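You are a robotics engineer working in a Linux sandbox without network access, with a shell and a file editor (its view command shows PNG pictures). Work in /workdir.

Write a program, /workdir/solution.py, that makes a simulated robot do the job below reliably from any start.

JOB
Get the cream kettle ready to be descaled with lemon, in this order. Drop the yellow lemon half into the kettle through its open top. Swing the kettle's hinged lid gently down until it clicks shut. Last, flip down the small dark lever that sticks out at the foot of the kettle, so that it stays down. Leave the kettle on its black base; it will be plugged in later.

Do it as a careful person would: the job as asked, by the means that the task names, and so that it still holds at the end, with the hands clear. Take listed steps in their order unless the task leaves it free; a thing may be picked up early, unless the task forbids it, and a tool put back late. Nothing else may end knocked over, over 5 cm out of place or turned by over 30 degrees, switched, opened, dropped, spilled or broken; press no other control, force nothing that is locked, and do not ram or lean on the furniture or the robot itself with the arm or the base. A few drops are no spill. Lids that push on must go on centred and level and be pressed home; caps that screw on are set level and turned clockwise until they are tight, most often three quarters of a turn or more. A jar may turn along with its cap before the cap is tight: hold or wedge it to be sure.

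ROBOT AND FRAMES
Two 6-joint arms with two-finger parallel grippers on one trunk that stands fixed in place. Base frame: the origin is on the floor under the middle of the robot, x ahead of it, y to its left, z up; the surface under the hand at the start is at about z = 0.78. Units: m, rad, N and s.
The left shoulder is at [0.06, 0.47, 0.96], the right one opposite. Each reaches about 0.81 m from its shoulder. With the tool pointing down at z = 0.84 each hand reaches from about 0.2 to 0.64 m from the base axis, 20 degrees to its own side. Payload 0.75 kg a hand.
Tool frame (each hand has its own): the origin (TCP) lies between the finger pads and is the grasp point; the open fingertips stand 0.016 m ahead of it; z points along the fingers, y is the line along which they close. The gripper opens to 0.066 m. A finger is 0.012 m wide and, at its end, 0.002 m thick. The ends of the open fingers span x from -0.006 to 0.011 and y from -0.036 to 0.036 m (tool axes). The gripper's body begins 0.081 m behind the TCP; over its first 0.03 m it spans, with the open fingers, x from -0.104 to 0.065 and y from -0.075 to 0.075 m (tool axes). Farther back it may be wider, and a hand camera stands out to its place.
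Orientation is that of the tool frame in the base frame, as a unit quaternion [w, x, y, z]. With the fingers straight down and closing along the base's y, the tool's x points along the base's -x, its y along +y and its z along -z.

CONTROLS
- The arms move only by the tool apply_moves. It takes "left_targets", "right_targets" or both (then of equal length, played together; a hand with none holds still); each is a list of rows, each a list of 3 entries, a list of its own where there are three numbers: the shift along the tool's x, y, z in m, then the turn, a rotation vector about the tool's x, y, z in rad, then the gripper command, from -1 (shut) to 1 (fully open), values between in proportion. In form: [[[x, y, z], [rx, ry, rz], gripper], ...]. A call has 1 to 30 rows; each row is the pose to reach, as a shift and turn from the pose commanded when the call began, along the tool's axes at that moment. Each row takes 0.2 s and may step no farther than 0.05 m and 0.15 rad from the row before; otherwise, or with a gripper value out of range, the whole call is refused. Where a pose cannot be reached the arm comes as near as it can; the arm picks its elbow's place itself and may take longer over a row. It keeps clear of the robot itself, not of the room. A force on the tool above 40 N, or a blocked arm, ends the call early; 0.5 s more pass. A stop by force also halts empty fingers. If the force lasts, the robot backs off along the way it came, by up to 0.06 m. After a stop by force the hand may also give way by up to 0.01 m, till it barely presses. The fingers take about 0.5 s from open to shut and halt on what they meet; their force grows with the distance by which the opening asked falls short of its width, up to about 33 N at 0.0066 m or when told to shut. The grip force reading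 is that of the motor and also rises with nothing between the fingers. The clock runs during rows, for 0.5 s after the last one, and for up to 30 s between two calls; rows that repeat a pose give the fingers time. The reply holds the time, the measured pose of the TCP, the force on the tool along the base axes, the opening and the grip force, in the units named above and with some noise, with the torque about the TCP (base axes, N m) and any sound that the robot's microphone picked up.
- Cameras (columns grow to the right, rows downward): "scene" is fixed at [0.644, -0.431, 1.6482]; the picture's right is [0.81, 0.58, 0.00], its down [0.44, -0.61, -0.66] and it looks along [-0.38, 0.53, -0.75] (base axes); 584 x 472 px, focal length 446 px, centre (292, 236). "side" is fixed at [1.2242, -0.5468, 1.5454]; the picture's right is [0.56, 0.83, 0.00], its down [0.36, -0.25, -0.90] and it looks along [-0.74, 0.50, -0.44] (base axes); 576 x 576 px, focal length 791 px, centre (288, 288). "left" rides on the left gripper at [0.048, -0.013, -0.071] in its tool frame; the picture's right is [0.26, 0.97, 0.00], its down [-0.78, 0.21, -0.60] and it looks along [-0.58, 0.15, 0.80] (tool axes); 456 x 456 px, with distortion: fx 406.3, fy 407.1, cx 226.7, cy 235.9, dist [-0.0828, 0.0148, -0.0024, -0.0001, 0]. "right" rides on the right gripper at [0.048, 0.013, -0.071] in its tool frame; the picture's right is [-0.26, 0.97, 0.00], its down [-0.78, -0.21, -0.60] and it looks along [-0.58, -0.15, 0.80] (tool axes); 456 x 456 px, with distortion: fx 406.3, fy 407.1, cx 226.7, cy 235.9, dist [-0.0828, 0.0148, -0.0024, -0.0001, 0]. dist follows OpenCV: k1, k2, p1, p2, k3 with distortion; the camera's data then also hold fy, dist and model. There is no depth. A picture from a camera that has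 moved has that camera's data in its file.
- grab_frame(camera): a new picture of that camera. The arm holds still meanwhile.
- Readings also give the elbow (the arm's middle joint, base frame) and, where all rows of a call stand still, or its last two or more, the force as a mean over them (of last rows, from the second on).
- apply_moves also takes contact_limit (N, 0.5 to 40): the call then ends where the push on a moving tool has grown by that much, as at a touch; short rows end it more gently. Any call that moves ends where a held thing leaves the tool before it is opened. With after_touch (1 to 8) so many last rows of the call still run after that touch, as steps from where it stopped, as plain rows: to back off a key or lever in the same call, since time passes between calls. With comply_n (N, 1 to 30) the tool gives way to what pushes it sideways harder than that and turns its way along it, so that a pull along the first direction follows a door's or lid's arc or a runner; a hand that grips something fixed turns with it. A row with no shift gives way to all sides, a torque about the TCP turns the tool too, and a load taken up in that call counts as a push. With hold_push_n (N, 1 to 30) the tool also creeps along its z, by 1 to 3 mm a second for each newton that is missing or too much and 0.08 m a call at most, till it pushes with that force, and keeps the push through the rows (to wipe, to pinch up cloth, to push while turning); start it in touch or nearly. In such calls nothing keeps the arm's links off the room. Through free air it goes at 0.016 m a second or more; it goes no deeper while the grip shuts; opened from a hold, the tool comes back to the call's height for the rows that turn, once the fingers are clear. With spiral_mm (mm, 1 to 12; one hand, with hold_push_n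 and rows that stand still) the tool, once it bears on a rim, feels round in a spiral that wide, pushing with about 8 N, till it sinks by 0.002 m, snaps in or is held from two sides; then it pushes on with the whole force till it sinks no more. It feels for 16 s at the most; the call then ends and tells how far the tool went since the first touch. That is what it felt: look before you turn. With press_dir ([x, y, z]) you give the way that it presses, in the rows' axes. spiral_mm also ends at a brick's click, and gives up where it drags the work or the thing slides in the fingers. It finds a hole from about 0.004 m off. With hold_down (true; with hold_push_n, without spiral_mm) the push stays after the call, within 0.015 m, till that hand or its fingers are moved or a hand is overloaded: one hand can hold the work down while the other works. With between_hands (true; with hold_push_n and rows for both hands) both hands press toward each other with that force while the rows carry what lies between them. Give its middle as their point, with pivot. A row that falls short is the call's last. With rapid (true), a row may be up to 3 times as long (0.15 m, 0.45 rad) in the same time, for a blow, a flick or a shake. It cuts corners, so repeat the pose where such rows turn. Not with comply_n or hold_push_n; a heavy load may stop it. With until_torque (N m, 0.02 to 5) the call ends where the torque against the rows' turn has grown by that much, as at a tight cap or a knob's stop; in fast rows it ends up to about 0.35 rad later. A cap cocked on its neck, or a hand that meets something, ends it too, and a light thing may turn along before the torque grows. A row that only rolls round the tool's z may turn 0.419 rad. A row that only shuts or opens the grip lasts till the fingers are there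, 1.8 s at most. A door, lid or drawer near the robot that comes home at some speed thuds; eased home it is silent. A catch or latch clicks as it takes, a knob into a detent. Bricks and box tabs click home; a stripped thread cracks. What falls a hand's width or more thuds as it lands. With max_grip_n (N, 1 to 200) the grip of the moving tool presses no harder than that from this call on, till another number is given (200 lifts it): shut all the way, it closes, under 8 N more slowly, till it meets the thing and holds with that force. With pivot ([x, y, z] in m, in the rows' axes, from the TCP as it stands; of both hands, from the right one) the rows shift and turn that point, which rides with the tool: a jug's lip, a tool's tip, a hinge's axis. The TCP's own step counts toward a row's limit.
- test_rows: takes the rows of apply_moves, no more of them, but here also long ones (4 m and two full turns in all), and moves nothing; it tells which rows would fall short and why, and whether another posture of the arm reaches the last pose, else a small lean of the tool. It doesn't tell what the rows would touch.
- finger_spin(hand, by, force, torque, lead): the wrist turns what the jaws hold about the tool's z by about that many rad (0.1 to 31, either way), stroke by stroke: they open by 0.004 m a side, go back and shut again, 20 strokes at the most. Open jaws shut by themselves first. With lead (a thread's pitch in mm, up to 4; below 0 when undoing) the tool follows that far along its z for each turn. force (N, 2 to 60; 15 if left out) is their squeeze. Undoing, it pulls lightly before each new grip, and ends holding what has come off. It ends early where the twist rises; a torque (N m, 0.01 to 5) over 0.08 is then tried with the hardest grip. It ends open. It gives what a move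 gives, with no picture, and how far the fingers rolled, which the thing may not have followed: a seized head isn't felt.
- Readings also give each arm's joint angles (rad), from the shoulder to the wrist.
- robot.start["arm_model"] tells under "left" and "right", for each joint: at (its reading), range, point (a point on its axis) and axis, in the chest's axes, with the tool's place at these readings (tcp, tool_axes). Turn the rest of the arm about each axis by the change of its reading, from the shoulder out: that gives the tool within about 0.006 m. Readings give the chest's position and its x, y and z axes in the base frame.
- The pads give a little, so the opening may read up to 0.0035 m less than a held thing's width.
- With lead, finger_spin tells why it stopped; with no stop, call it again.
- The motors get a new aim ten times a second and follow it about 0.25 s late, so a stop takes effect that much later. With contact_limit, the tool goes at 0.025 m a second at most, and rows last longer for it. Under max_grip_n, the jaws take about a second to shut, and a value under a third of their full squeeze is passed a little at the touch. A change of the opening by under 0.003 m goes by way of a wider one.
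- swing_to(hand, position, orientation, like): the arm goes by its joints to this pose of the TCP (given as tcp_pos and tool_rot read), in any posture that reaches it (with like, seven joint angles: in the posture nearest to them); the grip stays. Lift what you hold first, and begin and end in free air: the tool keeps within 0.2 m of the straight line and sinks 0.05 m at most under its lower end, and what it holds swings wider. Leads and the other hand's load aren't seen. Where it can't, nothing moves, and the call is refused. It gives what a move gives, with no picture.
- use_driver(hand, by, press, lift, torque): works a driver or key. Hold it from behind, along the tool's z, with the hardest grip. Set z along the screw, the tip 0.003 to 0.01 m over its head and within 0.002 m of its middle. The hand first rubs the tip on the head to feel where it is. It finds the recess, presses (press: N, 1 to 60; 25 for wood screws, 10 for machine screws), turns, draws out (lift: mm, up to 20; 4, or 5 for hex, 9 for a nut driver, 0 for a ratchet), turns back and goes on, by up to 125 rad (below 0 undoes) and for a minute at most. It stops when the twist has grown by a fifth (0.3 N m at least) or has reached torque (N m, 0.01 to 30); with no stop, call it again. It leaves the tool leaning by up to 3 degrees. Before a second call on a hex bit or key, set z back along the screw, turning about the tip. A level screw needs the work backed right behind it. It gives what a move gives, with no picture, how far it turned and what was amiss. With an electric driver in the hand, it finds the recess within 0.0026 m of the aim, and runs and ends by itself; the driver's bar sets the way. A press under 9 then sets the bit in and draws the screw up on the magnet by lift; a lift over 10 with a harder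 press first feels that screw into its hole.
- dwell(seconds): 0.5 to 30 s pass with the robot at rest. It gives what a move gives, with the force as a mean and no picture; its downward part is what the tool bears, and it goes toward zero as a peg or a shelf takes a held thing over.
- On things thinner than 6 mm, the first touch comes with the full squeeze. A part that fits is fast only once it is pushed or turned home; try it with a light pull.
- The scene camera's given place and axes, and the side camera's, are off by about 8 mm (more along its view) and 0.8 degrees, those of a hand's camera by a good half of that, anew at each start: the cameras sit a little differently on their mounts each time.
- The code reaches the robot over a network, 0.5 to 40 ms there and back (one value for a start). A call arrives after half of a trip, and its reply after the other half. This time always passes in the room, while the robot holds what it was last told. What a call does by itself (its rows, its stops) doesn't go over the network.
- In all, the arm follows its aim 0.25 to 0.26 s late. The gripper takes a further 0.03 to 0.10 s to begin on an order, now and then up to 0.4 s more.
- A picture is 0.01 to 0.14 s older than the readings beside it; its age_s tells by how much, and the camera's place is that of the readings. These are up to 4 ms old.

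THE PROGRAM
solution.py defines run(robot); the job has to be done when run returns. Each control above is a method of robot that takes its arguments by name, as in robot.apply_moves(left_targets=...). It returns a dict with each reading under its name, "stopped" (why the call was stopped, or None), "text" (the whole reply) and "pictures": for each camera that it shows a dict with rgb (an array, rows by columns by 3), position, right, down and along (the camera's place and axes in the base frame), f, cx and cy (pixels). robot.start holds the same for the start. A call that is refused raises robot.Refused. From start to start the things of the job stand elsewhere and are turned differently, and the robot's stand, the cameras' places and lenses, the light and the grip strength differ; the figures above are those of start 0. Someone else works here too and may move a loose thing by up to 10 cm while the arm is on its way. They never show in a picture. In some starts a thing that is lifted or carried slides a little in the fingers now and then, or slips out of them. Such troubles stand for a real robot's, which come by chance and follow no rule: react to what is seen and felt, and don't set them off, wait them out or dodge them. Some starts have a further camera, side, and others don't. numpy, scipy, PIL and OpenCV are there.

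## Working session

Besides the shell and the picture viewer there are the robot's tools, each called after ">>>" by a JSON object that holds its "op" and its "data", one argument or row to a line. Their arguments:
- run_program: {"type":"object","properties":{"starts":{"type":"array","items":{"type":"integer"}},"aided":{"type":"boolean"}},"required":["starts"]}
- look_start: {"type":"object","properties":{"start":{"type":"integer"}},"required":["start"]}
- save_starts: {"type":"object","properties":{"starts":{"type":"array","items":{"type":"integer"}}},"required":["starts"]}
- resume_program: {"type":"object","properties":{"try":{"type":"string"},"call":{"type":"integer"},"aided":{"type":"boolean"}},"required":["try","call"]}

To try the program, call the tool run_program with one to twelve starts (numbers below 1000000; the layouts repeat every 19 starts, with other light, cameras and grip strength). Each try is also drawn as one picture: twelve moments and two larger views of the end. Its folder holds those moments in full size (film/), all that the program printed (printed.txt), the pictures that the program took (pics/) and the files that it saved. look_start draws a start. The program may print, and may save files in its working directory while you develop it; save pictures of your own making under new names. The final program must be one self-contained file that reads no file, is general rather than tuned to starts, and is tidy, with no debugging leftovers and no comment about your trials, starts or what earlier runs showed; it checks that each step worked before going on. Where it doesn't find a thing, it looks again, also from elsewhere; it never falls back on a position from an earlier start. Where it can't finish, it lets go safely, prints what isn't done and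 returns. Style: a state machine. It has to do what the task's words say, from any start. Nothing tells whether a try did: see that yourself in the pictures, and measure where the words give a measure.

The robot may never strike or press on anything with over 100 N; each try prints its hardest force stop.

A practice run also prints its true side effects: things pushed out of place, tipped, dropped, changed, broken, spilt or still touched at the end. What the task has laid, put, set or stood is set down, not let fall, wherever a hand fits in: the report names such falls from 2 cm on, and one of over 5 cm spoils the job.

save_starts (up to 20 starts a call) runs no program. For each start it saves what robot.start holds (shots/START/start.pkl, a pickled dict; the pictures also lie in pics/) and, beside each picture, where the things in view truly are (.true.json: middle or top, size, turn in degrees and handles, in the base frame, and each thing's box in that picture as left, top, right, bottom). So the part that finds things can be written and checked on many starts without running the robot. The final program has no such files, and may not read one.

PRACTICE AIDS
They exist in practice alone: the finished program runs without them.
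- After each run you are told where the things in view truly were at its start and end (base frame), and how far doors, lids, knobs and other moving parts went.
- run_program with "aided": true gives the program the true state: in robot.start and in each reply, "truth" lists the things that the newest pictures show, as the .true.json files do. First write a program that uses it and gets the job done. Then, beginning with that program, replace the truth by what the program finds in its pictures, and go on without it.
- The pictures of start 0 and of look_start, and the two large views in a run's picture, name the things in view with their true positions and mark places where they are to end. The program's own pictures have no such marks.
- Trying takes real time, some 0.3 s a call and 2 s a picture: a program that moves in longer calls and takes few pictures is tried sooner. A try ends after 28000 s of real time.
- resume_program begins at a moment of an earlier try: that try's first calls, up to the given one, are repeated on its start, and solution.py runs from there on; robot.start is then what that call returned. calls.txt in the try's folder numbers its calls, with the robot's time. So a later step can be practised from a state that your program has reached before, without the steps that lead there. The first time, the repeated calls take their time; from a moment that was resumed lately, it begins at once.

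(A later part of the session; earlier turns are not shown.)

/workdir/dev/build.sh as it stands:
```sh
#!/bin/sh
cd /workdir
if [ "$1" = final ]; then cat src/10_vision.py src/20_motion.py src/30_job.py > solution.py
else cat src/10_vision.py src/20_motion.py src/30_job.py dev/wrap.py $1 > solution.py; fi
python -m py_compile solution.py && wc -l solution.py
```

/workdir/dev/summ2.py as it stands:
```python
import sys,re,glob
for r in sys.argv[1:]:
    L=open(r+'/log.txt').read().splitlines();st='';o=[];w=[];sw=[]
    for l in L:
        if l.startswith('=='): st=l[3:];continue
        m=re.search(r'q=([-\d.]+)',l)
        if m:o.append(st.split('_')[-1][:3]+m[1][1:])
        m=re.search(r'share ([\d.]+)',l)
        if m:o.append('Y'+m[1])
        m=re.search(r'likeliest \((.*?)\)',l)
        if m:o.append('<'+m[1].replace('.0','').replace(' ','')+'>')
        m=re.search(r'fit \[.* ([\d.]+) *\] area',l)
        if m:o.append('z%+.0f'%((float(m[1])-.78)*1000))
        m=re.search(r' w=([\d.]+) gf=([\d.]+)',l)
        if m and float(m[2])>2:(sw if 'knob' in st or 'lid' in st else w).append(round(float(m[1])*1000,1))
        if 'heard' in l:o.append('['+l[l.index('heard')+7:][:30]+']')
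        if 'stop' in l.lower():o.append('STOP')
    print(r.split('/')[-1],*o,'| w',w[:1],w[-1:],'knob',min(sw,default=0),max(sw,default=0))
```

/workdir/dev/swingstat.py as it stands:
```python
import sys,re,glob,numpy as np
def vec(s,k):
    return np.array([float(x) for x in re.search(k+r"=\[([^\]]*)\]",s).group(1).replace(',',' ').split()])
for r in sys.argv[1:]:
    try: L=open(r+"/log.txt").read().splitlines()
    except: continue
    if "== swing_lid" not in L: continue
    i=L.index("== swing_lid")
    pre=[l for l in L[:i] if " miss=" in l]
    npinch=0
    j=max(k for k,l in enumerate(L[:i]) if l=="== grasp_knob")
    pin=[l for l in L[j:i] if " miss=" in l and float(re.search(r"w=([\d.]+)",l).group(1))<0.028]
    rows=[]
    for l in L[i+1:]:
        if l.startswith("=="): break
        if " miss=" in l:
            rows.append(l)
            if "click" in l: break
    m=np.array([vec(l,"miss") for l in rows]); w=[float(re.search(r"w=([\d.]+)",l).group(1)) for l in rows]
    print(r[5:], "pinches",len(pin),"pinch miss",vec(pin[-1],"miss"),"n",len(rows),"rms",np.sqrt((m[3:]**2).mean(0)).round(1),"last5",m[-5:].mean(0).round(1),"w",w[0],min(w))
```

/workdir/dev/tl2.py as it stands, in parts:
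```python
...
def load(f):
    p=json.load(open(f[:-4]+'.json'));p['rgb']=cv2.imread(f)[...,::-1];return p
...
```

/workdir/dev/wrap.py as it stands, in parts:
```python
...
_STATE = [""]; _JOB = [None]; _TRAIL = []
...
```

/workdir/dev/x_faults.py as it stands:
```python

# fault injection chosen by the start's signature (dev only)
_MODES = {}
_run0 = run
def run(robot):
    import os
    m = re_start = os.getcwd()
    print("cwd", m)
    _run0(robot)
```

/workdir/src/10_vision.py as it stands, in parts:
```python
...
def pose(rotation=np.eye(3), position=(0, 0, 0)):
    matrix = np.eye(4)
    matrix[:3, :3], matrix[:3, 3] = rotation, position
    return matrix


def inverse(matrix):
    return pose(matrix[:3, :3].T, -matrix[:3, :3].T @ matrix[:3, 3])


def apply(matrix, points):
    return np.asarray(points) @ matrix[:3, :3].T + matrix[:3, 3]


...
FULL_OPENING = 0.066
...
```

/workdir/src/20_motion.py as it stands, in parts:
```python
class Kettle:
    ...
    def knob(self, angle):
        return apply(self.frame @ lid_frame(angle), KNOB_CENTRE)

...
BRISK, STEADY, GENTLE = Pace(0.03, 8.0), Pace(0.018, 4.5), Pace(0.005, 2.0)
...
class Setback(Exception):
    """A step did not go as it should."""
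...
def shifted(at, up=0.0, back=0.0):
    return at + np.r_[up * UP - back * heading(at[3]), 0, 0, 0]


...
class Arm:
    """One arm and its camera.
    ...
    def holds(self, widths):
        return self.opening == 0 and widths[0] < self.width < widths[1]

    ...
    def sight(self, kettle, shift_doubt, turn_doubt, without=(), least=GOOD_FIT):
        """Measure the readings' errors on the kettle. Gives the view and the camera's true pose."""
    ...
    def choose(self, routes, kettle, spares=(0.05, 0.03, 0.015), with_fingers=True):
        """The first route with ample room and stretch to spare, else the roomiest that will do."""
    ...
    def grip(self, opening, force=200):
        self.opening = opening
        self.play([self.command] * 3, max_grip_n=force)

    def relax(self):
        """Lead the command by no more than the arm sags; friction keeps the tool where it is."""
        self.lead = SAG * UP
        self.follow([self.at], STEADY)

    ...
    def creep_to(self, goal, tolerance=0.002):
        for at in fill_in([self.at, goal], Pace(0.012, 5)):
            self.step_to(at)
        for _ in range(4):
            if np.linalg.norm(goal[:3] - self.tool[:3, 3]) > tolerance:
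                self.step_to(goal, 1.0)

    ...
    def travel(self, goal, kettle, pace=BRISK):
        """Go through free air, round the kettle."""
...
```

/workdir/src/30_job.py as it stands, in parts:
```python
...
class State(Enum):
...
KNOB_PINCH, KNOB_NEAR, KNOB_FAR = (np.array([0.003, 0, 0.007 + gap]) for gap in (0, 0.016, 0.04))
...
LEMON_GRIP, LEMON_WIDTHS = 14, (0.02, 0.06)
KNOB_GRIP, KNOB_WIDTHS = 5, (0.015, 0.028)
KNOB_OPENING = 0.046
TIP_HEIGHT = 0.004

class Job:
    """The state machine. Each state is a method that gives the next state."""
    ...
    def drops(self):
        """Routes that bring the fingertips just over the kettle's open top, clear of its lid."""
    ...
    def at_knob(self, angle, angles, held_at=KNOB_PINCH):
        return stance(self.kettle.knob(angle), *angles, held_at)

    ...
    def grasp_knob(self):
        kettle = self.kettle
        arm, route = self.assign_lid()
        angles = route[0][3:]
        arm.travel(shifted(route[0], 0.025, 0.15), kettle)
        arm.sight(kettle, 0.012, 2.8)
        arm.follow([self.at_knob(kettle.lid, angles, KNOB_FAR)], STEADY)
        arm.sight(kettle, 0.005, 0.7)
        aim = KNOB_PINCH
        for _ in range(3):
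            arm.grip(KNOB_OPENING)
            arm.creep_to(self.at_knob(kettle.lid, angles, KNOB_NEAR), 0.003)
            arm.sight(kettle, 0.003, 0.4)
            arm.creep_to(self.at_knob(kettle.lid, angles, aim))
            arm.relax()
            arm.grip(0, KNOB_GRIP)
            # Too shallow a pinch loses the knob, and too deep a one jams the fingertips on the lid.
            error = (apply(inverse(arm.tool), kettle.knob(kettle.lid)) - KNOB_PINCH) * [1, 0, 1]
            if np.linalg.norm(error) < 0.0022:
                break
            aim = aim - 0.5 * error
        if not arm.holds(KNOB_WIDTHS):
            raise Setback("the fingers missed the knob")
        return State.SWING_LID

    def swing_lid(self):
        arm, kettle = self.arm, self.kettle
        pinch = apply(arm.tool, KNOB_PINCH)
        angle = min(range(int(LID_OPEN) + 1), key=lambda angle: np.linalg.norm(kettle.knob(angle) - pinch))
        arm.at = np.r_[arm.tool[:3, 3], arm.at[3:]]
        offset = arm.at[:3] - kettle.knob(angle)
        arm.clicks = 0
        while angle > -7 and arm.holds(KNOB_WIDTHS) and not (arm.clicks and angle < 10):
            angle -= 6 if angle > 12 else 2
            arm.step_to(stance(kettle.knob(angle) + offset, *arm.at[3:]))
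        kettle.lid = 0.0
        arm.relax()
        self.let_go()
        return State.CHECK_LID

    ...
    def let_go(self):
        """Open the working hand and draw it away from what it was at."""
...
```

```bash
cd /workdir && cat > dev/mkfaults.py <<'EOF'
import pickle,sys
modes=dict(a.split('=') for a in sys.argv[1:])
tab={}
for s,m in modes.items():
    st=pickle.load(open(f'/workdir/shots/{s}/start.pkl','rb'))
    tab[m+':'+s]=[*map(float,st['pictures']['scene']['position']),*st['left_tcp_pos']]
open('dev/x_faults.py','w').write('''

# fault injection (dev only)
_TAB = %r
_run0 = run
def run(robot):
    sig = np.r_[robot.start["pictures"]["scene"]["position"], robot.start["left_tcp_pos"]]
    mode = min(_TAB, key=lambda k: np.linalg.norm(sig - _TAB[k])).split(":")[0]
    print("MODE", mode, end=" ")
    init = Job.__init__
    def init2(self, r):
        init(self, r)
        if mode == "noside": self.cameras.pop("side", None)
        if mode == "nofixed": self.cameras.clear()
    Job.__init__ = init2
    once = [True]
    def first():
        r, once[0] = once[0], False
        return r
    if mode == "lostkettle":
        f = Job.check_lid
        def g(self):
            if first(): self.kettle.frame = pose(position=[0.05, -0.05, 0]) @ self.kettle.frame
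            return f(self)
        Job.check_lid = g
    if mode.startswith("middrop"):
        f = Job.carry_lemon
        def g(self):
            if first():
                a = self.arm; route = a.choose(self.drops(), self.kettle)
                share = float(mode[7:])
                up = shifted(a.at, up=0.02)
                goal = up + share * (route[0] - up)
                a.travel(goal, self.kettle, STEADY); a.grip(FULL_OPENING); a.grip(0, LEMON_GRIP)
                raise Setback("injected drop")
            return f(self)
        Job.carry_lemon = g
    if mode == "emptypeek":
        f = Job.grasp_lemon
        def g(self):
            if first(): return State.CHECK_LEMON
            return f(self)
        Job.grasp_lemon = g
    if mode == "roll0":
        f = Job.grasps
        Job.grasps = lambda self, arm: [r for r in f(self, arm) if r[0][5] == 0]
    if mode == "giveup":
        Job.drops = lambda self: []
    if mode.startswith("knobslip"):
        f = Arm.step_to; n = [0]
        def g(self, *a, **k):
            if _STATE[0] == "swing_lid":
                n[0] += 1
                if n[0] == int(mode[8:]): self.grip(KNOB_OPENING); raise Setback("injected slip")
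            return f(self, *a, **k)
        Arm.step_to = g
    _run0(robot)
''' % tab)
EOF
python dev/mkfaults.py 100=noside 101=noside 102=nofixed 103=nofixed 104=lostkettle 105=middrop0.3 106=middrop0.6 107=emptypeek 108=roll0 109=giveup 110=knobslip2 111=emptypeek && dev/build.sh dev/x_faults.py
```

```text
1383 solution.py
```

>>> {"op": "run_program", "data": {
  "starts": [100,101,102,103,104,105,106,107,108,109,110,111],
  "aided": true
}}

```text
start 100: the program ran to its end; ended at 155 s after 96 calls; force stops 0; side effects: none; picture: runs/018_start100/film.png
truly, at the start (base frame, m): lemon half middle [0.494, 0.145, 0.797], turned -164.0 degrees; kettle middle [0.52, -0.031, 0.894], turned -90.0 degrees; kettle lid middle [0.521, -0.053, 1.052], turned to 81.8 degrees (shut 0.0, open 82.0); kettle switch middle [0.423, -0.056, 0.818], turned to 0.0 degrees (shut 0.0, open 14.0)
truly, at the end (base frame, m): lemon half middle [0.523, -0.002, 0.827], turned -169.0 degrees; kettle middle [0.519, -0.029, 0.894], turned -91.0 degrees; kettle lid middle [0.52, -0.001, 0.995], turned to -0.0 degrees (shut 0.0, open 82.0); kettle switch middle [0.423, -0.051, 0.809], turned to 14.0 degrees (shut 0.0, open 14.0); kettle base plug middle [0.488, -0.33, 0.801], turned -90.0 degrees
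truly, parts that move: kettle lid turns from 0 (shut) to 82 (open) degrees: 81.8 at the start, -0 to 81.8 on the way, -0 at the end; kettle switch turns from 0 (shut) to 14 (open) degrees: 0 at the start, 0 to 14 on the way, 14 at the end; right table drawer slides from 0 (shut) to 320 (open) mm: 0 at the start, 0 to 0 on the way, 0 at the end
MODE noside maxF 27.1 [LEMON] [LID] [LEVER]

start 101: the program ran to its end; ended at 154 s after 92 calls; force stops 0; side effects: none; picture: runs/018_start101/film.png
truly, at the start (base frame, m): lemon half middle [0.397, 0.236, 0.797], turned -108.0 degrees; kettle middle [0.42, -0.082, 0.894], turned -90.0 degrees; kettle lid middle [0.421, -0.103, 1.052], turned to 81.8 degrees (shut 0.0, open 82.0); kettle switch middle [0.323, -0.106, 0.818], turned to 0.0 degrees (shut 0.0, open 14.0); kettle base middle [0.42, -0.05, 0.791], turned -90.0 degrees; kettle base cord middle [0.401, -0.251, 0.789]
truly, at the end (base frame, m): lemon half middle [0.426, -0.066, 0.827], turned -127.0 degrees; kettle middle [0.418, -0.079, 0.894], turned -92.0 degrees; kettle lid middle [0.419, -0.051, 0.995], turned to -0.0 degrees (shut 0.0, open 82.0); kettle switch middle [0.321, -0.099, 0.809], turned to 14.0 degrees (shut 0.0, open 14.0); kettle base cord middle [0.401, -0.251, 0.788]; black grape middle [0.565, 0.464, 0.79], turned -174.0 degrees; black grape middle [0.56, 0.491, 0.791], turned 67.0 degrees; black grape middle [0.574, 0.44, 0.791], turned -83.0 degrees; ice cube middle [0.566, -0.302, 0.792], turned 147.0 degrees
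truly, parts that move: kettle lid turns from 0 (shut) to 82 (open) degrees: 81.8 at the start, -0 to 81.8 on the way, -0 at the end; kettle switch turns from 0 (shut) to 14 (open) degrees: 0 at the start, 0 to 14 on the way, 14 at the end; left table drawer slides from 0 (shut) to 320 (open) mm: 0 at the start, 0 to 0 on the way, 0 at the end; right table drawer slides from 0 (shut) to 320 (open) mm: 0 at the start, 0 to 0 on the way, 0 at the end
MODE noside maxF 24.8 [LEMON] [LID] [LEVER]

start 102: the program ran to its end; ended at 181 s after 106 calls; force stops 0; side effects: none; picture: runs/018_start102/film.png
truly, at the start (base frame, m): lemon half middle [0.526, 0.193, 0.797], turned -11.0 degrees; kettle middle [0.52, -0.081, 0.894], turned -90.0 degrees; kettle lid middle [0.521, -0.103, 1.052], turned to 81.8 degrees (shut 0.0, open 82.0); kettle switch middle [0.423, -0.106, 0.818], turned to 0.0 degrees (shut 0.0, open 14.0); kettle base cord middle [0.501, -0.251, 0.789]
truly, at the end (base frame, m): lemon half middle [0.545, -0.088, 0.827], turned -16.0 degrees; kettle middle [0.519, -0.08, 0.894], turned -89.0 degrees; kettle lid middle [0.52, -0.052, 0.995], turned to -0.0 degrees (shut 0.0, open 82.0); kettle switch middle [0.424, -0.105, 0.809], turned to 14.0 degrees (shut 0.0, open 14.0); kettle base plug middle [0.488, -0.38, 0.801], turned -90.0 degrees; kettle base cord middle [0.501, -0.251, 0.788]
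truly, parts that move: kettle lid turns from 0 (shut) to 82 (open) degrees: 81.8 at the start, -0 to 82 on the way, -0 at the end; kettle switch turns from 0 (shut) to 14 (open) degrees: 0 at the start, 0 to 14 on the way, 14 at the end; right table drawer slides from 0 (shut) to 320 (open) mm: 0 at the start, 0 to 0 on the way, 0 at the end
MODE nofixed maxF 23.0 [LEMON] [LID] [LEVER]

start 103: the program ran to its end; ended at 191 s after 112 calls; force stops 0; side effects: none; picture: runs/018_start103/film.png
truly, at the start (base frame, m): lemon half middle [0.437, 0.156, 0.797], turned 130.0 degrees; kettle middle [0.52, -0.132, 0.894], turned -90.0 degrees; kettle lid middle [0.521, -0.153, 1.052], turned to 81.8 degrees (shut 0.0, open 82.0); kettle switch middle [0.423, -0.156, 0.818], turned to 0.0 degrees (shut 0.0, open 14.0)
truly, at the end (base frame, m): lemon half middle [0.54, -0.129, 0.827], turned 110.0 degrees; kettle middle [0.52, -0.131, 0.894], turned -91.0 degrees; kettle lid middle [0.521, -0.103, 0.995], turned to -0.0 degrees (shut 0.0, open 82.0); kettle switch middle [0.424, -0.153, 0.809], turned to 14.0 degrees (shut 0.0, open 14.0); kettle base plug middle [0.488, -0.43, 0.801], turned -90.0 degrees; kettle base cord middle [0.501, -0.301, 0.789]
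truly, parts that move: kettle lid turns from 0 (shut) to 82 (open) degrees: 81.8 at the start, -0 to 82 on the way, -0 at the end; kettle switch turns from 0 (shut) to 14 (open) degrees: 0 at the start, 0 to 14 on the way, 14 at the end
MODE nofixed maxF 22.6 find_kettle find_lemon reach_lemon grasp_lemon find_lemon reach_lemon grasp_lemon carry_lemon drop_lemon check_lemon [LID] [LEVER]

start 104: the program ran to its end; ended at 163 s after 99 calls; force stops 0; side effects: none; picture: runs/018_start104/film.png
truly, at the start (base frame, m): lemon half middle [0.451, 0.089, 0.797], turned 53.0 degrees; kettle middle [0.47, -0.081, 0.894], turned -90.0 degrees; kettle lid middle [0.471, -0.103, 1.052], turned to 81.8 degrees (shut 0.0, open 82.0); kettle switch middle [0.373, -0.106, 0.818], turned to 0.0 degrees (shut 0.0, open 14.0); kettle base cord middle [0.451, -0.251, 0.789]; kettle base plug middle [0.438, -0.38, 0.801], turned -90.0 degrees
truly, at the end (base frame, m): lemon half middle [0.477, -0.079, 0.827], turned -3.0 degrees; kettle middle [0.466, -0.078, 0.894], turned -90.0 degrees; kettle lid middle [0.467, -0.05, 0.995], turned to -0.0 degrees (shut 0.0, open 82.0); kettle switch middle [0.371, -0.102, 0.809], turned to 14.0 degrees (shut 0.0, open 14.0); kettle base plug middle [0.438, -0.38, 0.801], turned -90.0 degrees; kettle base cord middle [0.451, -0.251, 0.789]
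truly, parts that move: kettle lid turns from 0 (shut) to 82 (open) degrees: 81.8 at the start, -0 to 82 on the way, -0 at the end; kettle switch turns from 0 (shut) to 14 (open) degrees: 0 at the start, 0 to 14 on the way, 14 at the end
MODE lostkettle maxF 24.5 [LEMON] [LID] [LEVER]

start 105: the program ran to its end; ended at 194 s after 120 calls; force stops 0; side effects: none; picture: runs/018_start105/film.png
truly, at the start (base frame, m): lemon half middle [0.469, 0.21, 0.797], turned -79.0 degrees; kettle middle [0.52, -0.031, 0.894], turned -90.0 degrees; kettle lid middle [0.521, -0.053, 1.052], turned to 81.8 degrees (shut 0.0, open 82.0); kettle switch middle [0.423, -0.056, 0.818], turned to 0.0 degrees (shut 0.0, open 14.0)
truly, at the end (base frame, m): lemon half middle [0.537, -0.028, 0.827], turned -113.0 degrees; kettle middle [0.519, -0.031, 0.894], turned -90.0 degrees; kettle lid middle [0.52, -0.003, 0.995], turned to -0.0 degrees (shut 0.0, open 82.0); kettle switch middle [0.424, -0.054, 0.809], turned to 14.0 degrees (shut 0.0, open 14.0); kettle base plug middle [0.488, -0.33, 0.801], turned -90.0 degrees
truly, parts that move: kettle lid turns from 0 (shut) to 82 (open) degrees: 81.8 at the start, -0 to 82 on the way, -0 at the end; kettle switch turns from 0 (shut) to 14 (open) degrees: 0 at the start, 0 to 14 on the way, 14 at the end; right table drawer slides from 0 (shut) to 320 (open) mm: 0 at the start, 0 to 0 on the way, 0 at the end
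MODE middrop0.3 CARRY_LEMON: injected drop
maxF 25.2 find_kettle find_lemon reach_lemon grasp_lemon recover find_lemon reach_lemon grasp_lemon carry_lemon drop_lemon check_lemon [LID] [LEVER]

start 106: the program ran to its end; ended at 192 s after 118 calls; force stops 0; side effects: none; picture: runs/018_start106/film.png
truly, at the start (base frame, m): lemon half middle [0.407, 0.1, 0.797], turned 135.0 degrees; kettle middle [0.47, -0.082, 0.894], turned -90.0 degrees; kettle lid middle [0.471, -0.103, 1.052], turned to 81.8 degrees (shut 0.0, open 82.0); kettle switch middle [0.373, -0.106, 0.818], turned to 0.0 degrees (shut 0.0, open 14.0); ribbed glass middle [0.4, 0.82, 1.388], turned -90.0 degrees; kettle base cord middle [0.451, -0.251, 0.789]; kettle base plug middle [0.438, -0.38, 0.801], turned -90.0 degrees
truly, at the end (base frame, m): lemon half middle [0.483, -0.057, 0.827], turned 178.0 degrees; kettle middle [0.468, -0.079, 0.894], turned -92.0 degrees; kettle lid middle [0.47, -0.051, 0.995], turned to -0.0 degrees (shut 0.0, open 82.0); kettle switch middle [0.372, -0.1, 0.809], turned to 14.0 degrees (shut 0.0, open 14.0); kettle base plug middle [0.438, -0.38, 0.801], turned -90.0 degrees; kettle base cord middle [0.451, -0.251, 0.789]
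truly, parts that move: kettle lid turns from 0 (shut) to 82 (open) degrees: 81.8 at the start, -0 to 82 on the way, -0 at the end; kettle switch turns from 0 (shut) to 14 (open) degrees: 0 at the start, 0 to 14 on the way, 14 at the end; right table drawer slides from 0 (shut) to 320 (open) mm: 0 at the start, 0 to 0 on the way, 0 at the end
MODE middrop0.6 CARRY_LEMON: injected drop
maxF 22.7 find_kettle find_lemon reach_lemon grasp_lemon recover find_lemon reach_lemon grasp_lemon carry_lemon drop_lemon check_lemon [LID] [LEVER]

start 107: the program ran to its end; ended at 179 s after 110 calls; force stops 0; side effects: none; picture: runs/018_start107/film.png
truly, at the start (base frame, m): lemon half middle [0.388, 0.199, 0.797], turned -44.0 degrees; kettle middle [0.47, -0.032, 0.894], turned -90.0 degrees; kettle lid middle [0.471, -0.053, 1.052], turned to 81.8 degrees (shut 0.0, open 82.0); kettle switch middle [0.373, -0.056, 0.818], turned to 0.0 degrees (shut 0.0, open 14.0); kettle base cord middle [0.451, -0.201, 0.789]
truly, at the end (base frame, m): lemon half middle [0.482, -0.021, 0.827], turned -46.0 degrees; kettle middle [0.469, -0.029, 0.894], turned -91.0 degrees; kettle lid middle [0.47, -0.002, 0.995], turned to -0.0 degrees (shut 0.0, open 82.0); kettle switch middle [0.373, -0.051, 0.809], turned to 14.0 degrees (shut 0.0, open 14.0); kettle base plug middle [0.438, -0.33, 0.801], turned -90.0 degrees; kettle base cord middle [0.451, -0.201, 0.788]
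truly, parts that move: kettle lid turns from 0 (shut) to 82 (open) degrees: 81.8 at the start, -0 to 81.9 on the way, -0 at the end; kettle switch turns from 0 (shut) to 14 (open) degrees: 0 at the start, 0 to 14 on the way, 14 at the end; right table drawer slides from 0 (shut) to 320 (open) mm: 0 at the start, 0 to 0 on the way, 0 at the end
MODE emptypeek maxF 25.1 find_kettle find_lemon reach_lemon check_lemon find_lemon reach_lemon grasp_lemon carry_lemon drop_lemon check_lemon [LID] [LEVER]

start 108: the program ran to its end; ended at 174 s after 108 calls; force stops 0; side effects: none; picture: runs/018_start108/film.png
truly, at the start (base frame, m): lemon half middle [0.455, 0.203, 0.797], turned 124.0 degrees; kettle middle [0.47, -0.082, 0.894], turned -90.0 degrees; kettle lid middle [0.471, -0.103, 1.052], turned to 81.8 degrees (shut 0.0, open 82.0); kettle switch middle [0.373, -0.106, 0.818], turned to 0.0 degrees (shut 0.0, open 14.0); kettle base cord middle [0.451, -0.251, 0.789]
truly, at the end (base frame, m): lemon half middle [0.479, -0.074, 0.827], turned 149.0 degrees; kettle middle [0.464, -0.08, 0.894], turned -92.0 degrees; kettle lid middle [0.465, -0.052, 0.995], turned to -0.0 degrees (shut 0.0, open 82.0); kettle switch middle [0.368, -0.1, 0.809], turned to 14.0 degrees (shut 0.0, open 14.0); kettle base plug middle [0.438, -0.38, 0.801], turned -90.0 degrees; kettle base cord middle [0.451, -0.251, 0.789]
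truly, parts that move: kettle lid turns from 0 (shut) to 82 (open) degrees: 81.8 at the start, -0 to 82 on the way, -0 at the end; kettle switch turns from 0 (shut) to 14 (open) degrees: 0 at the start, 0 to 14 on the way, 14 at the end; right table drawer slides from 0 (shut) to 320 (open) mm: 0 at the start, 0 to 0 on the way, 0 at the end
MODE roll0 maxF 25.8 [LEMON] [LID] [LEVER]

start 109: the program ran to its end; ended at 76 s after 45 calls; force stops 0; side effects: none; picture: runs/018_start109/film.png
truly, at the start (base frame, m): lemon half middle [0.397, 0.173, 0.797], turned -149.0 degrees; kettle middle [0.47, -0.081, 0.894], turned -90.0 degrees; kettle lid middle [0.471, -0.103, 1.052], turned to 81.8 degrees (shut 0.0, open 82.0); kettle switch middle [0.373, -0.106, 0.818], turned to 0.0 degrees (shut 0.0, open 14.0); ribbed glass middle [0.4, 0.82, 1.388], turned -90.0 degrees; ribbed glass middle [0.5, 0.82, 1.388], turned -90.0 degrees
truly, at the end (base frame, m): lemon half middle [0.468, 0.164, 0.797], turned -147.0 degrees; kettle middle [0.47, -0.081, 0.894], turned -90.0 degrees; kettle lid middle [0.471, -0.103, 1.052], turned to 81.8 degrees (shut 0.0, open 82.0); kettle switch middle [0.373, -0.106, 0.818], turned to 0.0 degrees (shut 0.0, open 14.0); kettle base plug middle [0.438, -0.38, 0.801], turned -90.0 degrees; kettle base cord middle [0.451, -0.251, 0.789]
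truly, parts that move: kettle lid turns from 0 (shut) to 82 (open) degrees: 81.8 at the start, 81.8 to 81.8 on the way, 81.8 at the end; kettle switch turns from 0 (shut) to 14 (open) degrees: 0 at the start, 0 to 0 on the way, 0 at the end
MODE giveup CARRY_LEMON: the hand can't get over the kettle
CARRY_LEMON: the hand can't get over the kettle
CARRY_LEMON: the hand can't get over the kettle
CARRY_LEMON: the hand can't get over the kettle
CARRY_LEMON: the hand can't get over the kettle
CARRY_LEMON: the hand can't get over the kettle
CARRY_LEMON: the hand can't get over the kettle
CARRY_LEMON: the hand can't get over the kettle
CARRY_LEMON: the hand can't get over the kettle
CARRY_LEMON: the hand can't get over the kettle
Not done: the lemon is not in the kettle.
Not done: the lid is not shut.
Not done: the lever is not down.
maxF 17.5 find_kettle find_lemon reach_lemon grasp_lemon reach_lemon grasp_lemon carry_lemon recover carry_lemon recover carry_lemon recover carry_lemon recover carry_lemon recover carry_lemon recover carry_lemon recover carry_lemon recover carry_lemon recover carry_lemon recover finish

start 110: the program ran to its end; ended at 223 s after 139 calls; force stops 0; side effects: none; picture: runs/018_start110/film.png
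truly, at the start (base frame, m): lemon half middle [0.357, 0.13, 0.797], turned -33.0 degrees; kettle middle [0.42, -0.131, 0.894], turned -90.0 degrees; kettle lid middle [0.421, -0.153, 1.052], turned to 81.8 degrees (shut 0.0, open 82.0); kettle switch middle [0.323, -0.156, 0.818], turned to 0.0 degrees (shut 0.0, open 14.0); kettle base cord middle [0.401, -0.301, 0.789]; kettle base plug middle [0.388, -0.43, 0.801], turned -90.0 degrees; kettle base middle [0.42, -0.1, 0.791], turned -90.0 degrees; honey jar middle [0.57, 0.77, 1.378], turned 0.0 degrees
truly, at the end (base frame, m): lemon half middle [0.439, -0.125, 0.827], turned 5.0 degrees; kettle middle [0.416, -0.128, 0.894], turned -90.0 degrees; kettle lid middle [0.416, -0.1, 0.995], turned to -0.0 degrees (shut 0.0, open 82.0); kettle switch middle [0.32, -0.152, 0.809], turned to 14.0 degrees (shut 0.0, open 14.0); kettle base plug middle [0.388, -0.43, 0.801], turned -90.0 degrees; kettle base cord middle [0.401, -0.301, 0.789]; black grape middle [0.56, 0.441, 0.791], turned 67.0 degrees; black grape middle [0.565, 0.414, 0.79], turned -174.0 degrees; black grape middle [0.574, 0.39, 0.791], turned -83.0 degrees; black grape middle [0.578, 0.457, 0.79], turned 144.0 degrees; ice cube middle [0.553, -0.317, 0.792], turned 148.0 degrees; ice cube middle [0.566, -0.352, 0.792], turned 147.0 degrees
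truly, parts that move: kettle lid turns from 0 (shut) to 82 (open) degrees: 81.8 at the start, -0 to 82 on the way, -0 at the end; kettle switch turns from 0 (shut) to 14 (open) degrees: 0 at the start, 0 to 14 on the way, 14 at the end
MODE knobslip2 SWING_LID: injected slip
maxF 28.3 find_kettle find_lemon reach_lemon grasp_lemon reach_lemon grasp_lemon carry_lemon drop_lemon check_lemon check_lid grasp_knob swing_lid recover [LID] [LEVER]

start 111: the program ran to its end; ended at 177 s after 105 calls; force stops 0; side effects: none; picture: runs/018_start111/film.png
truly, at the start (base frame, m): lemon half middle [0.454, 0.151, 0.797], turned -174.0 degrees; kettle middle [0.42, -0.081, 0.894], turned -90.0 degrees; kettle lid middle [0.421, -0.103, 1.052], turned to 81.8 degrees (shut 0.0, open 82.0); kettle switch middle [0.323, -0.106, 0.818], turned to 0.0 degrees (shut 0.0, open 14.0); kettle base middle [0.42, -0.05, 0.791], turned -90.0 degrees; kettle base cord middle [0.401, -0.251, 0.789]
truly, at the end (base frame, m): lemon half middle [0.425, -0.066, 0.827], turned 176.0 degrees; kettle middle [0.418, -0.079, 0.894], turned -92.0 degrees; kettle lid middle [0.419, -0.051, 0.995], turned to -0.0 degrees (shut 0.0, open 82.0); kettle switch middle [0.322, -0.1, 0.809], turned to 14.0 degrees (shut 0.0, open 14.0); kettle base plug middle [0.388, -0.38, 0.801], turned -90.0 degrees; kettle base cord middle [0.401, -0.251, 0.789]
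truly, parts that move: kettle lid turns from 0 (shut) to 82 (open) degrees: 81.8 at the start, -0 to 81.8 on the way, -0 at the end; kettle switch turns from 0 (shut) to 14 (open) degrees: 0 at the start, 0 to 14 on the way, 14 at the end; right table drawer slides from 0 (shut) to 320 (open) mm: 0 at the start, 0 to 0 on the way, 0 at the end
MODE emptypeek maxF 22.1 find_kettle find_lemon reach_lemon check_lemon find_lemon reach_lemon grasp_lemon carry_lemon drop_lemon check_lemon [LID] [LEVER]
```

```bash
cd /workdir && python dev/summ2.py runs/018_*; python dev/swingstat.py runs/018_* 2>/dev/null; sed -n '/== check_lid/,/== swing_lid/p' runs/018_start104/log.txt | cut -c1-200 | head -24; sed -n '/== swing_lid/,/== check_lever/p' runs/018_start110/log.txt | cut -c1-220 | head -50
```

```text
018_start100 lem.79 lem.63 z+4 z+0 [thud] lem.40 Y0.067 lid.73 lid.61 kno.64 kno.61 kno.55 [click] lid.61 <1,0> lev.65 <0,1> lev.64 [click] lev.67 <0,10> | w [45.2] [0.0] knob 22.9 23.4
018_start101 lem.83 lem.65 z+5 z+2 [thud] lem.56 Y0.074 lid.71 lid.58 kno.59 kno.64 kno.66 [click] lid.59 <0,0> lev.62 <0,0> lev.59 [click] lev.63 <0,10> | w [47.0] [47.0] knob 23.4 23.9
018_start102 lem.83 lem.65 z+2 z-1 [thud] lem.47 Y0.053 lid.63 lid.63 lid.71 lid.62 kno.61 kno.69 kno.67 [click] lid.61 <1,0> lev.69 <0,1> lev.63 [click] lev.68 <0,10> | w [45.5] [45.5] knob 23.5 23.6
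018_start103 lem.84 lem.69 z+1 lem.66 z-1 z-3 [thud] lem.48 Y0.066 lid.80 lid.61 kno.64 kno.70 kno.67 [click] lid.63 <1,0> lev.69 <0,1> lev.64 [click] lev.67 <0,15> | w [44.9] [0.0] knob 23.7 23.7
018_start104 lem.81 lem.62 z+3 z-0 [thud] lem.50 Y0.064 lid.66 lid.53 kno.64 kno.70 kno.69 [click] lid.60 <1,0> lev.64 <0,1> lev.61 [click] lev.66 <0,15> | w [45.9] [45.6] knob 23.3 23.3
018_start105 lem.79 lem.68 z+8 z+6 [thud] lem.69 z+11 z+9 [thud] lem.54 Y0.065 lid.67 lid.61 kno.62 kno.64 kno.62 [click] lid.62 <1,0> lev.67 <0,1> lev.64 [click] lev.69 <0,10> | w [46.2] [46.6] knob 23.0 23.4
018_start106 lem.82 lem.63 z+6 z+3 [thud] lem.64 z+6 z+4 [thud] lem.54 Y0.07 lid.68 lid.61 kno.64 kno.67 kno.68 [click] lid.62 <1,0> lev.66 <0,1> lev.62 [click] lev.66 <0,15> | w [46.9] [46.6] knob 23.4 23.4
018_start107 lem.81 lem.68 z+2 lem.52 Y0.0 lem.70 z+2 z-0 [thud] lem.56 Y0.074 lid.79 lid.57 kno.67 kno.66 kno.68 [click] lid.58 <0,0> lev.64 <0,1> lev.63 [click] lev.68 <0,10> | w [46.7] [45.2] knob 22.9 23.4
018_start108 lem.78 lem.62 z-0 z+0 [thud] lem.48 Y0.065 lid.74 lid.56 kno.61 kno.64 kno.63 [click] lid.56 <1,0> lev.64 <0,0> lev.60 [click] lev.65 <0,10> | w [46.0] [46.0] knob 23.9 23.9
018_start109 lem.81 lem.58 z+9 lem.65 z+9 z+7 | w [47.0] [47.0] knob 0 0
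018_start110 lem.85 lem.68 z+7 lem.70 z+6 z+4 [thud] lem.55 Y0.071 lid.71 lid.58 kno.65 kno.63 kno.62 lid.62 <82,0> kno.63 kno.64 kno.62 kno.62 [click] lid.57 <1,0> lev.64 <0,1> lev.58 [click] lev.65 <0,10> | w [46.8] [46.8] knob 23.5 24.0
018_start111 lem.77 lem.63 z-0 lem.54 Y0.0 lem.63 z-0 z-4 [thud] lem.43 Y0.066 lid.73 lid.60 kno.68 kno.68 kno.70 [click] lid.59 <1,0> lev.66 <0,1> lev.63 [click] lev.67 <0,14> | w [45.5] [0.0] knob 23.8 23.8
018_start100 pinches 1 pinch miss [-0.2 -0.6  0.3] n 18 rms [0.5 0.8 1.7] last5 [0.6 0.3 2.6] w 0.0229 0.0229
018_start101 pinches 1 pinch miss [-1.2  0.1 -0.1] n 17 rms [0.5 1.5 1.9] last5 [-0.4  2.1  3.1] w 0.0237 0.0235
018_start102 pinches 1 pinch miss [-0.7 -0.9  1. ] n 18 rms [1.4 0.9 1.3] last5 [ 1.6 -0.8  1.6] w 0.0235 0.0235
018_start103 pinches 1 pinch miss [-0.2 -0.1  0.5] n 17 rms [0.4 0.7 1.6] last5 [0.1 0.9 1.8] w 0.0237 0.0237
018_start104 pinches 1 pinch miss [ 0. -1.  0.] n 18 rms [1.2 0.7 1.9] last5 [0.7 0.8 1.9] w 0.0233 0.0233
018_start105 pinches 1 pinch miss [ 1.2 -1.1 -0.5] n 18 rms [1.3 0.9 1.6] last5 [ 1.6 -0.7  2.4] w 0.023 0.023
018_start106 pinches 1 pinch miss [ 0.3 -0.4 -0.3] n 18 rms [0.5 0.9 1.4] last5 [0.  1.3 2. ] w 0.0234 0.0234
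018_start107 pinches 1 pinch miss [-0.9 -0.4 -1.7] n 18 rms [0.5 0.8 1.6] last5 [-0.1  1.1  2.2] w 0.0234 0.023
018_start108 pinches 1 pinch miss [-0.  -1.7  0.1] n 17 rms [1.4 1.2 1.8] last5 [0.1 1.4 1.7] w 0.0239 0.0239
018_start110 pinches 1 pinch miss [-0.3 -0.9  0.7] n 2 rms [nan nan nan] last5 [-1.2 -3.2  0.2] w 0.024 0.024
018_start111 pinches 1 pinch miss [-0.9 -0.2 -0.3] n 18 rms [0.5 1.2 1.8] last5 [-0.7  1.8  2.6] w 0.0238 0.0238
== check_lid
 35 t=63.2 l n=25 p=[0.3184 0.4221 1.1529] miss=[ 2.2 -2.7 -7.1] lead=[0. 0. 0.] ang=[-10.  10.   0.] w=0.0657 gf=0.0 F=[1.5, -1.3, -9.3] 
 36 t=64.6 r n=4 p=[ 0.3572 -0.4199  1.1574] miss=[ 1.7 -2.  -2.6] lead=[0. 0. 0.] ang=[10. 30.  0.] w=0.0659 gf=0.1 F=[10.6, 2.1, 11.5] 
 37 ['right'] half=[0.478, -0.081, 0.827]/0 kettle=[0.469, -0.08, 0.894]/0 lid=[0.468, -0.123, 1.072]/81.8 switch=[0.372, -0.103, 0.818]/0.0
 38 t=66.2 r n=5 p=[ 0.3999 -0.3822  1.1575] miss=[ 1.7 -2.8 -2.5] lead=[0. 0. 0.] ang=[15. 55.  0.] w=0.0659 gf=0.0 F=[11.7, 2.0, 9.7] 
 39 ['right'] half=[0.478, -0.081, 0.827]/0 kettle=[0.469, -0.08, 0.894]/0 lid=[0.468, -0.123, 1.072]/81.8 switch=[0.372, -0.103, 0.818]/0.0
 40 t=67.8 r n=5 p=[ 0.3796 -0.2879  1.1624] miss=[-0.9 -2.9  2.4] lead=[0. 0. 0.] ang=[30. 65.  0.] w=0.0659 gf=0.1 F=[4.3, 1.1, 8.4] 
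 41 ['right'] half=[0.478, -0.081, 0.827]/0 kettle=[0.469, -0.08, 0.894]/0 lid=[0.468, -0.123, 1.072]/81.8 switch=[0.372, -0.103, 0.818]/0.0
 42 t=69.3 r n=4 p=[ 0.3107 -0.2616  1.1591] miss=[-2.2 -3.7 -0.9] lead=[0. 0. 0.] ang=[40. 45.  0.] w=0.0659 gf=0.0 F=[-5.2, -6.9, -11.9] 
 43 ['right'] half=[0.478, -0.081, 0.827]/0 kettle=[0.469, -0.08, 0.894]/0 lid=[0.468, -0.123, 1.072]/81.8 switch=[0.372, -0.103, 0.818]/0.0
    fit06 q=0.66 shift=[ 1.3 -0.4 -7.8] turn=[-0.1 -0.2 -0.1]
 44 t=72.9 r n=5 p=[ 0.3387 -0.2453  1.1207] miss=[-3.3 -2.4  0.7] lead=[0. 0. 0.] ang=[39. 15.  0.] w=0.0659 gf=0.1 F=[-11.4, -7.8, -11.8] 
 45 ['right'] half=[0.478, -0.081, 0.827]/0 kettle=[0.469, -0.08, 0.894]/0 lid=[0.468, -0.123, 1.072]/81.8 switch=[0.372, -0.103, 0.818]/0.0
    fit07 q=0.53 shift=[-47.6 -55.6   1.1] turn=[-2.2  1.5  0.4]
== grasp_knob
 46 t=78.3 r n=11 p=[ 0.5166 -0.3282  1.1034] miss=[-3.1 -1.5  0. ] lead=[0. 0. 0.] ang=[90. 55.  0.] w=0.0659 gf=0.0 F=[-16.6, 0.7, -6.5] 
 47 ['right'] half=[0.478, -0.081, 0.827]/0 kettle=[0.469, -0.08, 0.894]/0 lid=[0.468, -0.123, 1.072]/81.8 switch=[0.372, -0.103, 0.818]/0.0
    fit08 q=0.64 shift=[ 8.1  7.2 -8.1] turn=[2.  1.7 0.1]
 48 t=83.8 r n=8 p=[ 0.5184 -0.2125  1.1022] miss=[-2.  -3.   0.9] lead=[0. 0. 0.] ang=[90. 55.  0.] w=0.0659 gf=0.1 F=[-17.7, -7.0, -6.4] 
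 49 ['right'] half=[0.478, -0.081, 0.827]/0 kettle=[0.469, -0.08, 0.894]/0 lid=[0.468, -0.123, 1.072]/81.8 switch=[0.372, -0.103, 0.818]/0.0
    fit09 q=0.70 shift=[-0.4 -0.6 -0.2] turn=[-0.4  0.2 -0. ]
 50 t=87.2 r n=3 p=[ 0.5195 -0.2122  1.1027] miss=[-0.9 -2.7  1.3] lead=[0. 0. 0.] ang=[90. 55.  0.] w=0.0462 gf=0.1 F=[-12.3, -5.4, -3.8] 
 51 t=88.5 r n=4 p=[ 0.5198 -0.2008  1.096 ] miss=[-0.7 -1.2  1.5] lead=[ 0.1  1.6 -0.4] ang=[90. 55.  0.] w=0.0462 gf=0.0 F=[-10.2, -4.5, -0.9] 
 52 t=89.8 r n=4 p=[ 0.5202 -0.191   1.0903] miss=[-0.3 -1.2  2.7] lead=[ 0.1  1.9 -1. ] ang=[90. 55.  0.] w=0.0462 gf=0.1 F=[-4.6, -4.0, 1.8] 
== swing_lid
 67 t=110.2 r n=3 p=[ 0.4127 -0.1748  1.0796] miss=[-0.6 -4.5 -0.3] lead=[0. 0. 2.] ang=[90. 55.  0.] w=0.024 gf=3.3 F=[-13.8, -6.3, -6.5] 
 68 t=111.5 r n=3 p=[ 0.4116 -0.1723  1.0806] miss=[-1.7 -2.   0.7] lead=[0. 0. 2.] ang=[90. 55.  0.] w=0.0456 gf=0.0 F=[-11.1, -3.9, -4.8] 
== recover
 69 t=112.6 r n=3 p=[ 0.4118 -0.1722  1.0809] miss=[-1.5 -1.9  1. ] lead=[0. 0. 2.] ang=[90. 55.  0.] w=0.0456 gf=0.2 F=[-11.8, -5.0, -4.5] 
 70 t=114.1 r n=5 p=[ 0.4176 -0.2105  1.1175] miss=[  4.3   0.7 -12.4] lead=[0. 0. 0.] ang=[90. 55.  0.] w=0.0456 gf=0.1 F=[-0.7, 1.9, -9.4] 
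 71 t=115.4 r n=3 p=[ 0.4177 -0.2115  1.1184] miss=[  4.4  -0.3 -11.5] lead=[0. 0. 0.] ang=[90. 55.  0.] w=0.0655 gf=0.0 F=[-1.0, 1.1, -9.0] 
== check_lid
 72 t=118.0 r n=10 p=[ 0.2331 -0.2416  1.1151] miss=[-0.   0.4 -4.9] lead=[0. 0. 0.] ang=[38. 15.  0.] w=0.0655 gf=0.1 F=[3.0, 1.7, -6.7] 
 73 ['right'] half=[0.441, -0.128, 0.827]/0 kettle=[0.42, -0.131, 0.894]/0 lid=[0.419, -0.174, 1.072]/82.0 switch=[0.323, -0.155, 0.818]/0.0
    fit13 q=0.62 shift=[-14.9 -13.3   2.5] turn=[-1.4  0.3 -1.5]
    likeliest (82.0, 0.0) 0.49 [0.18, 0.24, 0.29, 0.34, 0.33, 0.32, 0.28, 0.23, 0.18, 0.16, 0.17, 0.2, 0.22, 0.17, 0.13, 0.11, 0.14, 0.09, 0.08, 0.08]
== grasp_knob
 74 t=125.0 r n=10 p=[ 0.4104 -0.3279  1.1033] miss=[-3.5 -0.4 -0.1] lead=[0. 0. 0.] ang=[90. 55.  0.] w=0.0655 gf=0.0 F=[-15.3, 1.6, -6.3] 
 75 ['right'] half=[0.441, -0.128, 0.827]/0 kettle=[0.42, -0.131, 0.894]/0 lid=[0.419, -0.174, 1.072]/82.0 switch=[0.323, -0.155, 0.818]/0.0
    fit14 q=0.63 shift=[18.3 13.1 -1.1] turn=[ 1.4 -0.9  1.8]
 76 t=130.0 r n=8 p=[ 0.4107 -0.2123  1.1028] miss=[-3.  -2.1  1.4] lead=[0. 0. 0.] ang=[90. 55.  0.] w=0.0655 gf=0.0 F=[-14.4, -5.4, -5.7] 
 77 ['right'] half=[0.441, -0.128, 0.827]/0 kettle=[0.42, -0.131, 0.894]/0 lid=[0.419, -0.174, 1.072]/82.0 switch=[0.323, -0.155, 0.818]/0.0
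    fit15 q=0.64 shift=[-3.  -0.3 -1.9] turn=[-0.2  0.5 -0. ]
 78 t=133.5 r n=3 p=[ 0.4114 -0.2149  1.1014] miss=[-2.2 -4.7  0.1] lead=[0. 0. 0.] ang=[90. 55.  0.] w=0.0456 gf=0.0 F=[-11.5, -2.8, -4.2] 
 79 t=134.8 r n=4 p=[ 0.412  -0.1997  1.0976] miss=[-1.6  0.7  3.1] lead=[1.2 3.1 0. ] ang=[90. 55.  0.] w=0.0456 gf=0.0 F=[-9.3, -3.6, -1.3] 
 80 t=136.1 r n=4 p=[ 0.4149 -0.1891  1.0917] miss=[1.3 1.5 4.1] lead=[ 1.8  3.1 -1.9] ang=[90. 55.  0.] w=0.0456 gf=0.2 F=[1.5, -0.7, 6.4] 
 81 t=137.0 r n=2 p=[ 0.4145 -0.1895  1.0882] miss=[0.9 1.1 0.6] lead=[ 1.3  2.4 -5.2] ang=[90. 55.  0.] w=0.0456 gf=0.0 F=[3.3, 0.0, 6.6] 
 82 ['right'] half=[0.441, -0.128, 0.827]/0 kettle=[0.42, -0.131, 0.894]/0 lid=[0.419, -0.174, 1.072]/82.0 switch=[0.323, -0.155, 0.818]/0.0
    fit16 q=0.62 shift=[-0.3  0.2  0.2] turn=[-0.   0.1 -0. ]
 83 t=140.2 r n=3 p=[ 0.4138 -0.1834  1.0843] miss=[0.2 0.6 1.3] lead=[ 1.2  2.4 -5.2] ang=[90. 55.  0.] w=0.0456 gf=0.0 F=[2.7, 0.6, 6.4] 
 84 t=141.3 r n=3 p=[ 0.4137 -0.1774  1.0779] miss=[ 0.1  0.1 -0.5] lead=[ 1.2  2.4 -5.6] ang=[90. 55.  0.] w=0.0456 gf=0.2 F=[0.3, -1.5, 4.3] 
 85 t=142.2 r n=2 p=[ 0.4126 -0.1782  1.0775] miss=[-1.  -0.7 -0.9] lead=[0. 0. 2.] ang=[90. 55.  0.] w=0.0456 gf=0.0 F=[-4.1, -0.3, -2.9] 
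 86 t=144.9 r n=3 p=[ 0.413  -0.1795  1.0773] miss=[-0.6 -2.  -1.1] lead=[0. 0. 2.] ang=[90. 55.  0.] w=0.0235 gf=5.8 F=[-0.9, 1.4, 0.7] 
 87 t=146.3 r n=3 p=[ 0.4131 -0.1792  1.0778] miss=[-0.5 -1.7 -0.6] lead=[0. 0. 2.] ang=[90. 55.  0.] w=0.0453 gf=0.0 F=[-0.9, 0.8, -0.6] 
 88 t=147.4 r n=3 p=[ 0.4134 -0.1837  1.0781] miss=[-0.2  0.3 -4.9] lead=[0.  0.7 2. ] ang=[90. 55.  0.] w=0.0453 gf=0.0 F=[-5.7, -1.1, -6.8] 
 89 t=148.5 r n=3 p=[ 0.4147 -0.1889  1.0827] miss=[ 1.1  1.7 -4.9] lead=[0.  0.7 5.3] ang=[90. 55.  0.] w=0.0453 gf=0.1 F=[-4.6, 0.3, -8.2] 
 90 t=149.4 r n=2 p=[ 0.4146 -0.1898  1.0833] miss=[ 1.   0.8 -4.3] lead=[-0.3 -0.1  9.3] ang=[90. 55.  0.] w=0.0453 gf=0.1 F=[-2.5, 1.0, -9.1] 
 91 t=150.3 r n=2 p=[ 0.415  -0.1908  1.0863] miss=[ 1.4 -0.2 -1.3] lead=[-0.5 -0.1 12.8] ang=[90. 55.  0.] w=0.0453 gf=0.0 F=[-0.9, 0.6, -9.5] 
 92 ['right'] half=[0.441, -0.128, 0.827]/0 kettle=[0.419, -0.131, 0.894]/0 lid=[0.419, -0.174, 1.072]/82.0 switch=[0.323, -0.155, 0.818]/0.0
    fit17 q=0.62 shift=[-0.  -0.2  0.3] turn=[-0.   0.1  0. ]
 93 t=153.6 r n=3 p=[ 0.4143 -0.1862  1.0881] miss=[ 0.6 -2.7  4.8] lead=[-1.2  0.  14.1] ang=[90. 55.  0.] w=0.0453 gf=0.1 F=[1.3, -0.7, -4.3] 
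 94 t=154.7 r n=3 p=[ 0.4136 -0.1773  1.0885] miss=[-0.1 -0.9  9.5] lead=[-1.2  1.6 10.9] ang=[90. 55.  0.] w=0.0453 gf=0.1 F=[6.4, 0.9, 3.4] 
 95 t=155.6 r n=2 p=[ 0.413  -0.1767  1.0822] miss=[-0.7 -0.3  3.2] lead=[-1.2  1.6  2.2] ang=[90. 55.  0.] w=0.0453 gf=0.0 F=[9.0, 0.9, 6.0] 
 96 t=156.5 r n=2 p=[ 0.4127 -0.1768  1.0805] miss=[-1.  -0.4  1.5] lead=[-1.2  1.6 -0.3] ang=[90. 55.  0.] w=0.0453 gf=0.1 F=[7.8, 1.1, 6.4] 
 97 t=157.4 r n=2 p=[ 0.4125 -0.1778  1.0803] miss=[-1.2 -1.4  1.3] lead=[0. 0. 2.] ang=[90. 55.  0.] w=0.0453 gf=0.0 F=[-8.0, -0.8, -3.5] 
 98 t=160.0 r n=3 p=[ 0.4131 -0.1779  1.0803] miss=[-0.6 -1.5  1.3] lead=[0. 0. 2.] ang=[90. 55.  0.] w=0.0237 gf=4.5 F=[-8.7, -0.9, -0.3] 
== swing_lid
 99 t=161.1 r n=3 p=[ 0.4128 -0.1753  1.0809] miss=[-0.3 -5.5 -0.2] lead=[0. 0. 2.] ang=[90. 55.  0.] w=0.0237 gf=4.6 F=[-12.3, -7.2, -2.8] 
100 t=162.2 r n=3 p=[ 0.4121 -0.1636  1.0814] miss=[-1.  -2.   0.3] lead=[0.  3.8 2. ] ang=[90. 55.  0.] w=0.0237 gf=4.9 F=[-13.2, -7.3, -3.2] 
101 t=163.3 r n=3 p=[ 0.4123 -0.154   1.0807] miss=[-0.8 -0.5  0.4] lead=[0.1 4.7 2. ] ang=[90. 55.  0.] w=0.0237 gf=4.4 F=[-14.1, -7.5, -2.7] 
102 t=164.4 r n=3 p=[ 0.4125 -0.1457  1.0788] miss=[-0.6 -0.1  0.2] lead=[0.1 4.7 2. ] ang=[90. 55.  0.] w=0.0237 gf=4.4 F=[-12.2, -8.4, -0.9] 
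103 t=165.6 r n=3 p=[ 0.4126 -0.1379  1.0762] miss=[-0.5 -0.1  0.2] lead=[0.1 4.7 2. ] ang=[90. 55.  0.] w=0.0237 gf=4.5 F=[-12.8, -8.4, -0.2] 
104 t=166.7 r n=3 p=[ 0.4128 -0.1319  1.0736] miss=[-0.2 -1.5  0.9] lead=[0.1 4.7 2. ] ang=[90. 55.  0.] w=0.0237 gf=4.6 F=[-12.3, -7.0, 0.5] 
105 t=167.8 r n=3 p=[ 0.4131 -0.1234  1.0685] miss=[ 0.1 -0.1 -0.1] lead=[0.1 5.3 1.9] ang=[90. 55.  0.] w=0.0237 gf=4.9 F=[-14.2, -9.0, -0.9] 
```

```bash
cd /workdir && python - <<'EOF'
p='src/30_job.py'
s=open(p).read()
a=s.index("        aim = KNOB_PINCH\n")
b=s.index("    def swing_lid")
new='''        arm.grip(KNOB_OPENING)
        arm.creep_to(self.at_knob(kettle.lid, angles, KNOB_NEAR), 0.003)
        arm.sight(kettle, 0.003, 0.4)
        arm.creep_to(route[0])
        arm.relax()
        arm.grip(0, KNOB_GRIP)
        if not arm.holds(KNOB_WIDTHS):
            raise Setback("the fingers missed the knob")
        # Too shallow a pinch loses the knob, and too deep a one jams the fingertips on the lid.
        across, _, along = apply(inverse(arm.tool), kettle.knob(kettle.lid)) - KNOB_PINCH
        if np.hypot(across, along) > KNOB_TOLERANCE and self.visits[State.GRASP_KNOB] < 4:
            self.let_go()
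            return State.GRASP_KNOB
        return State.SWING_LID

'''
s=s[:a]+new+s[b:]
s=s.replace("KNOB_OPENING = 0.046\n","KNOB_OPENING, KNOB_TOLERANCE = 0.046, 0.0022\n")
open(p,'w').write(s)
EOF
cat > dev/x_tight.py <<'EOF'

KNOB_TOLERANCE = 0.0007
EOF
dev/build.sh dev/x_tight.py
```

```text
1326 solution.py
```

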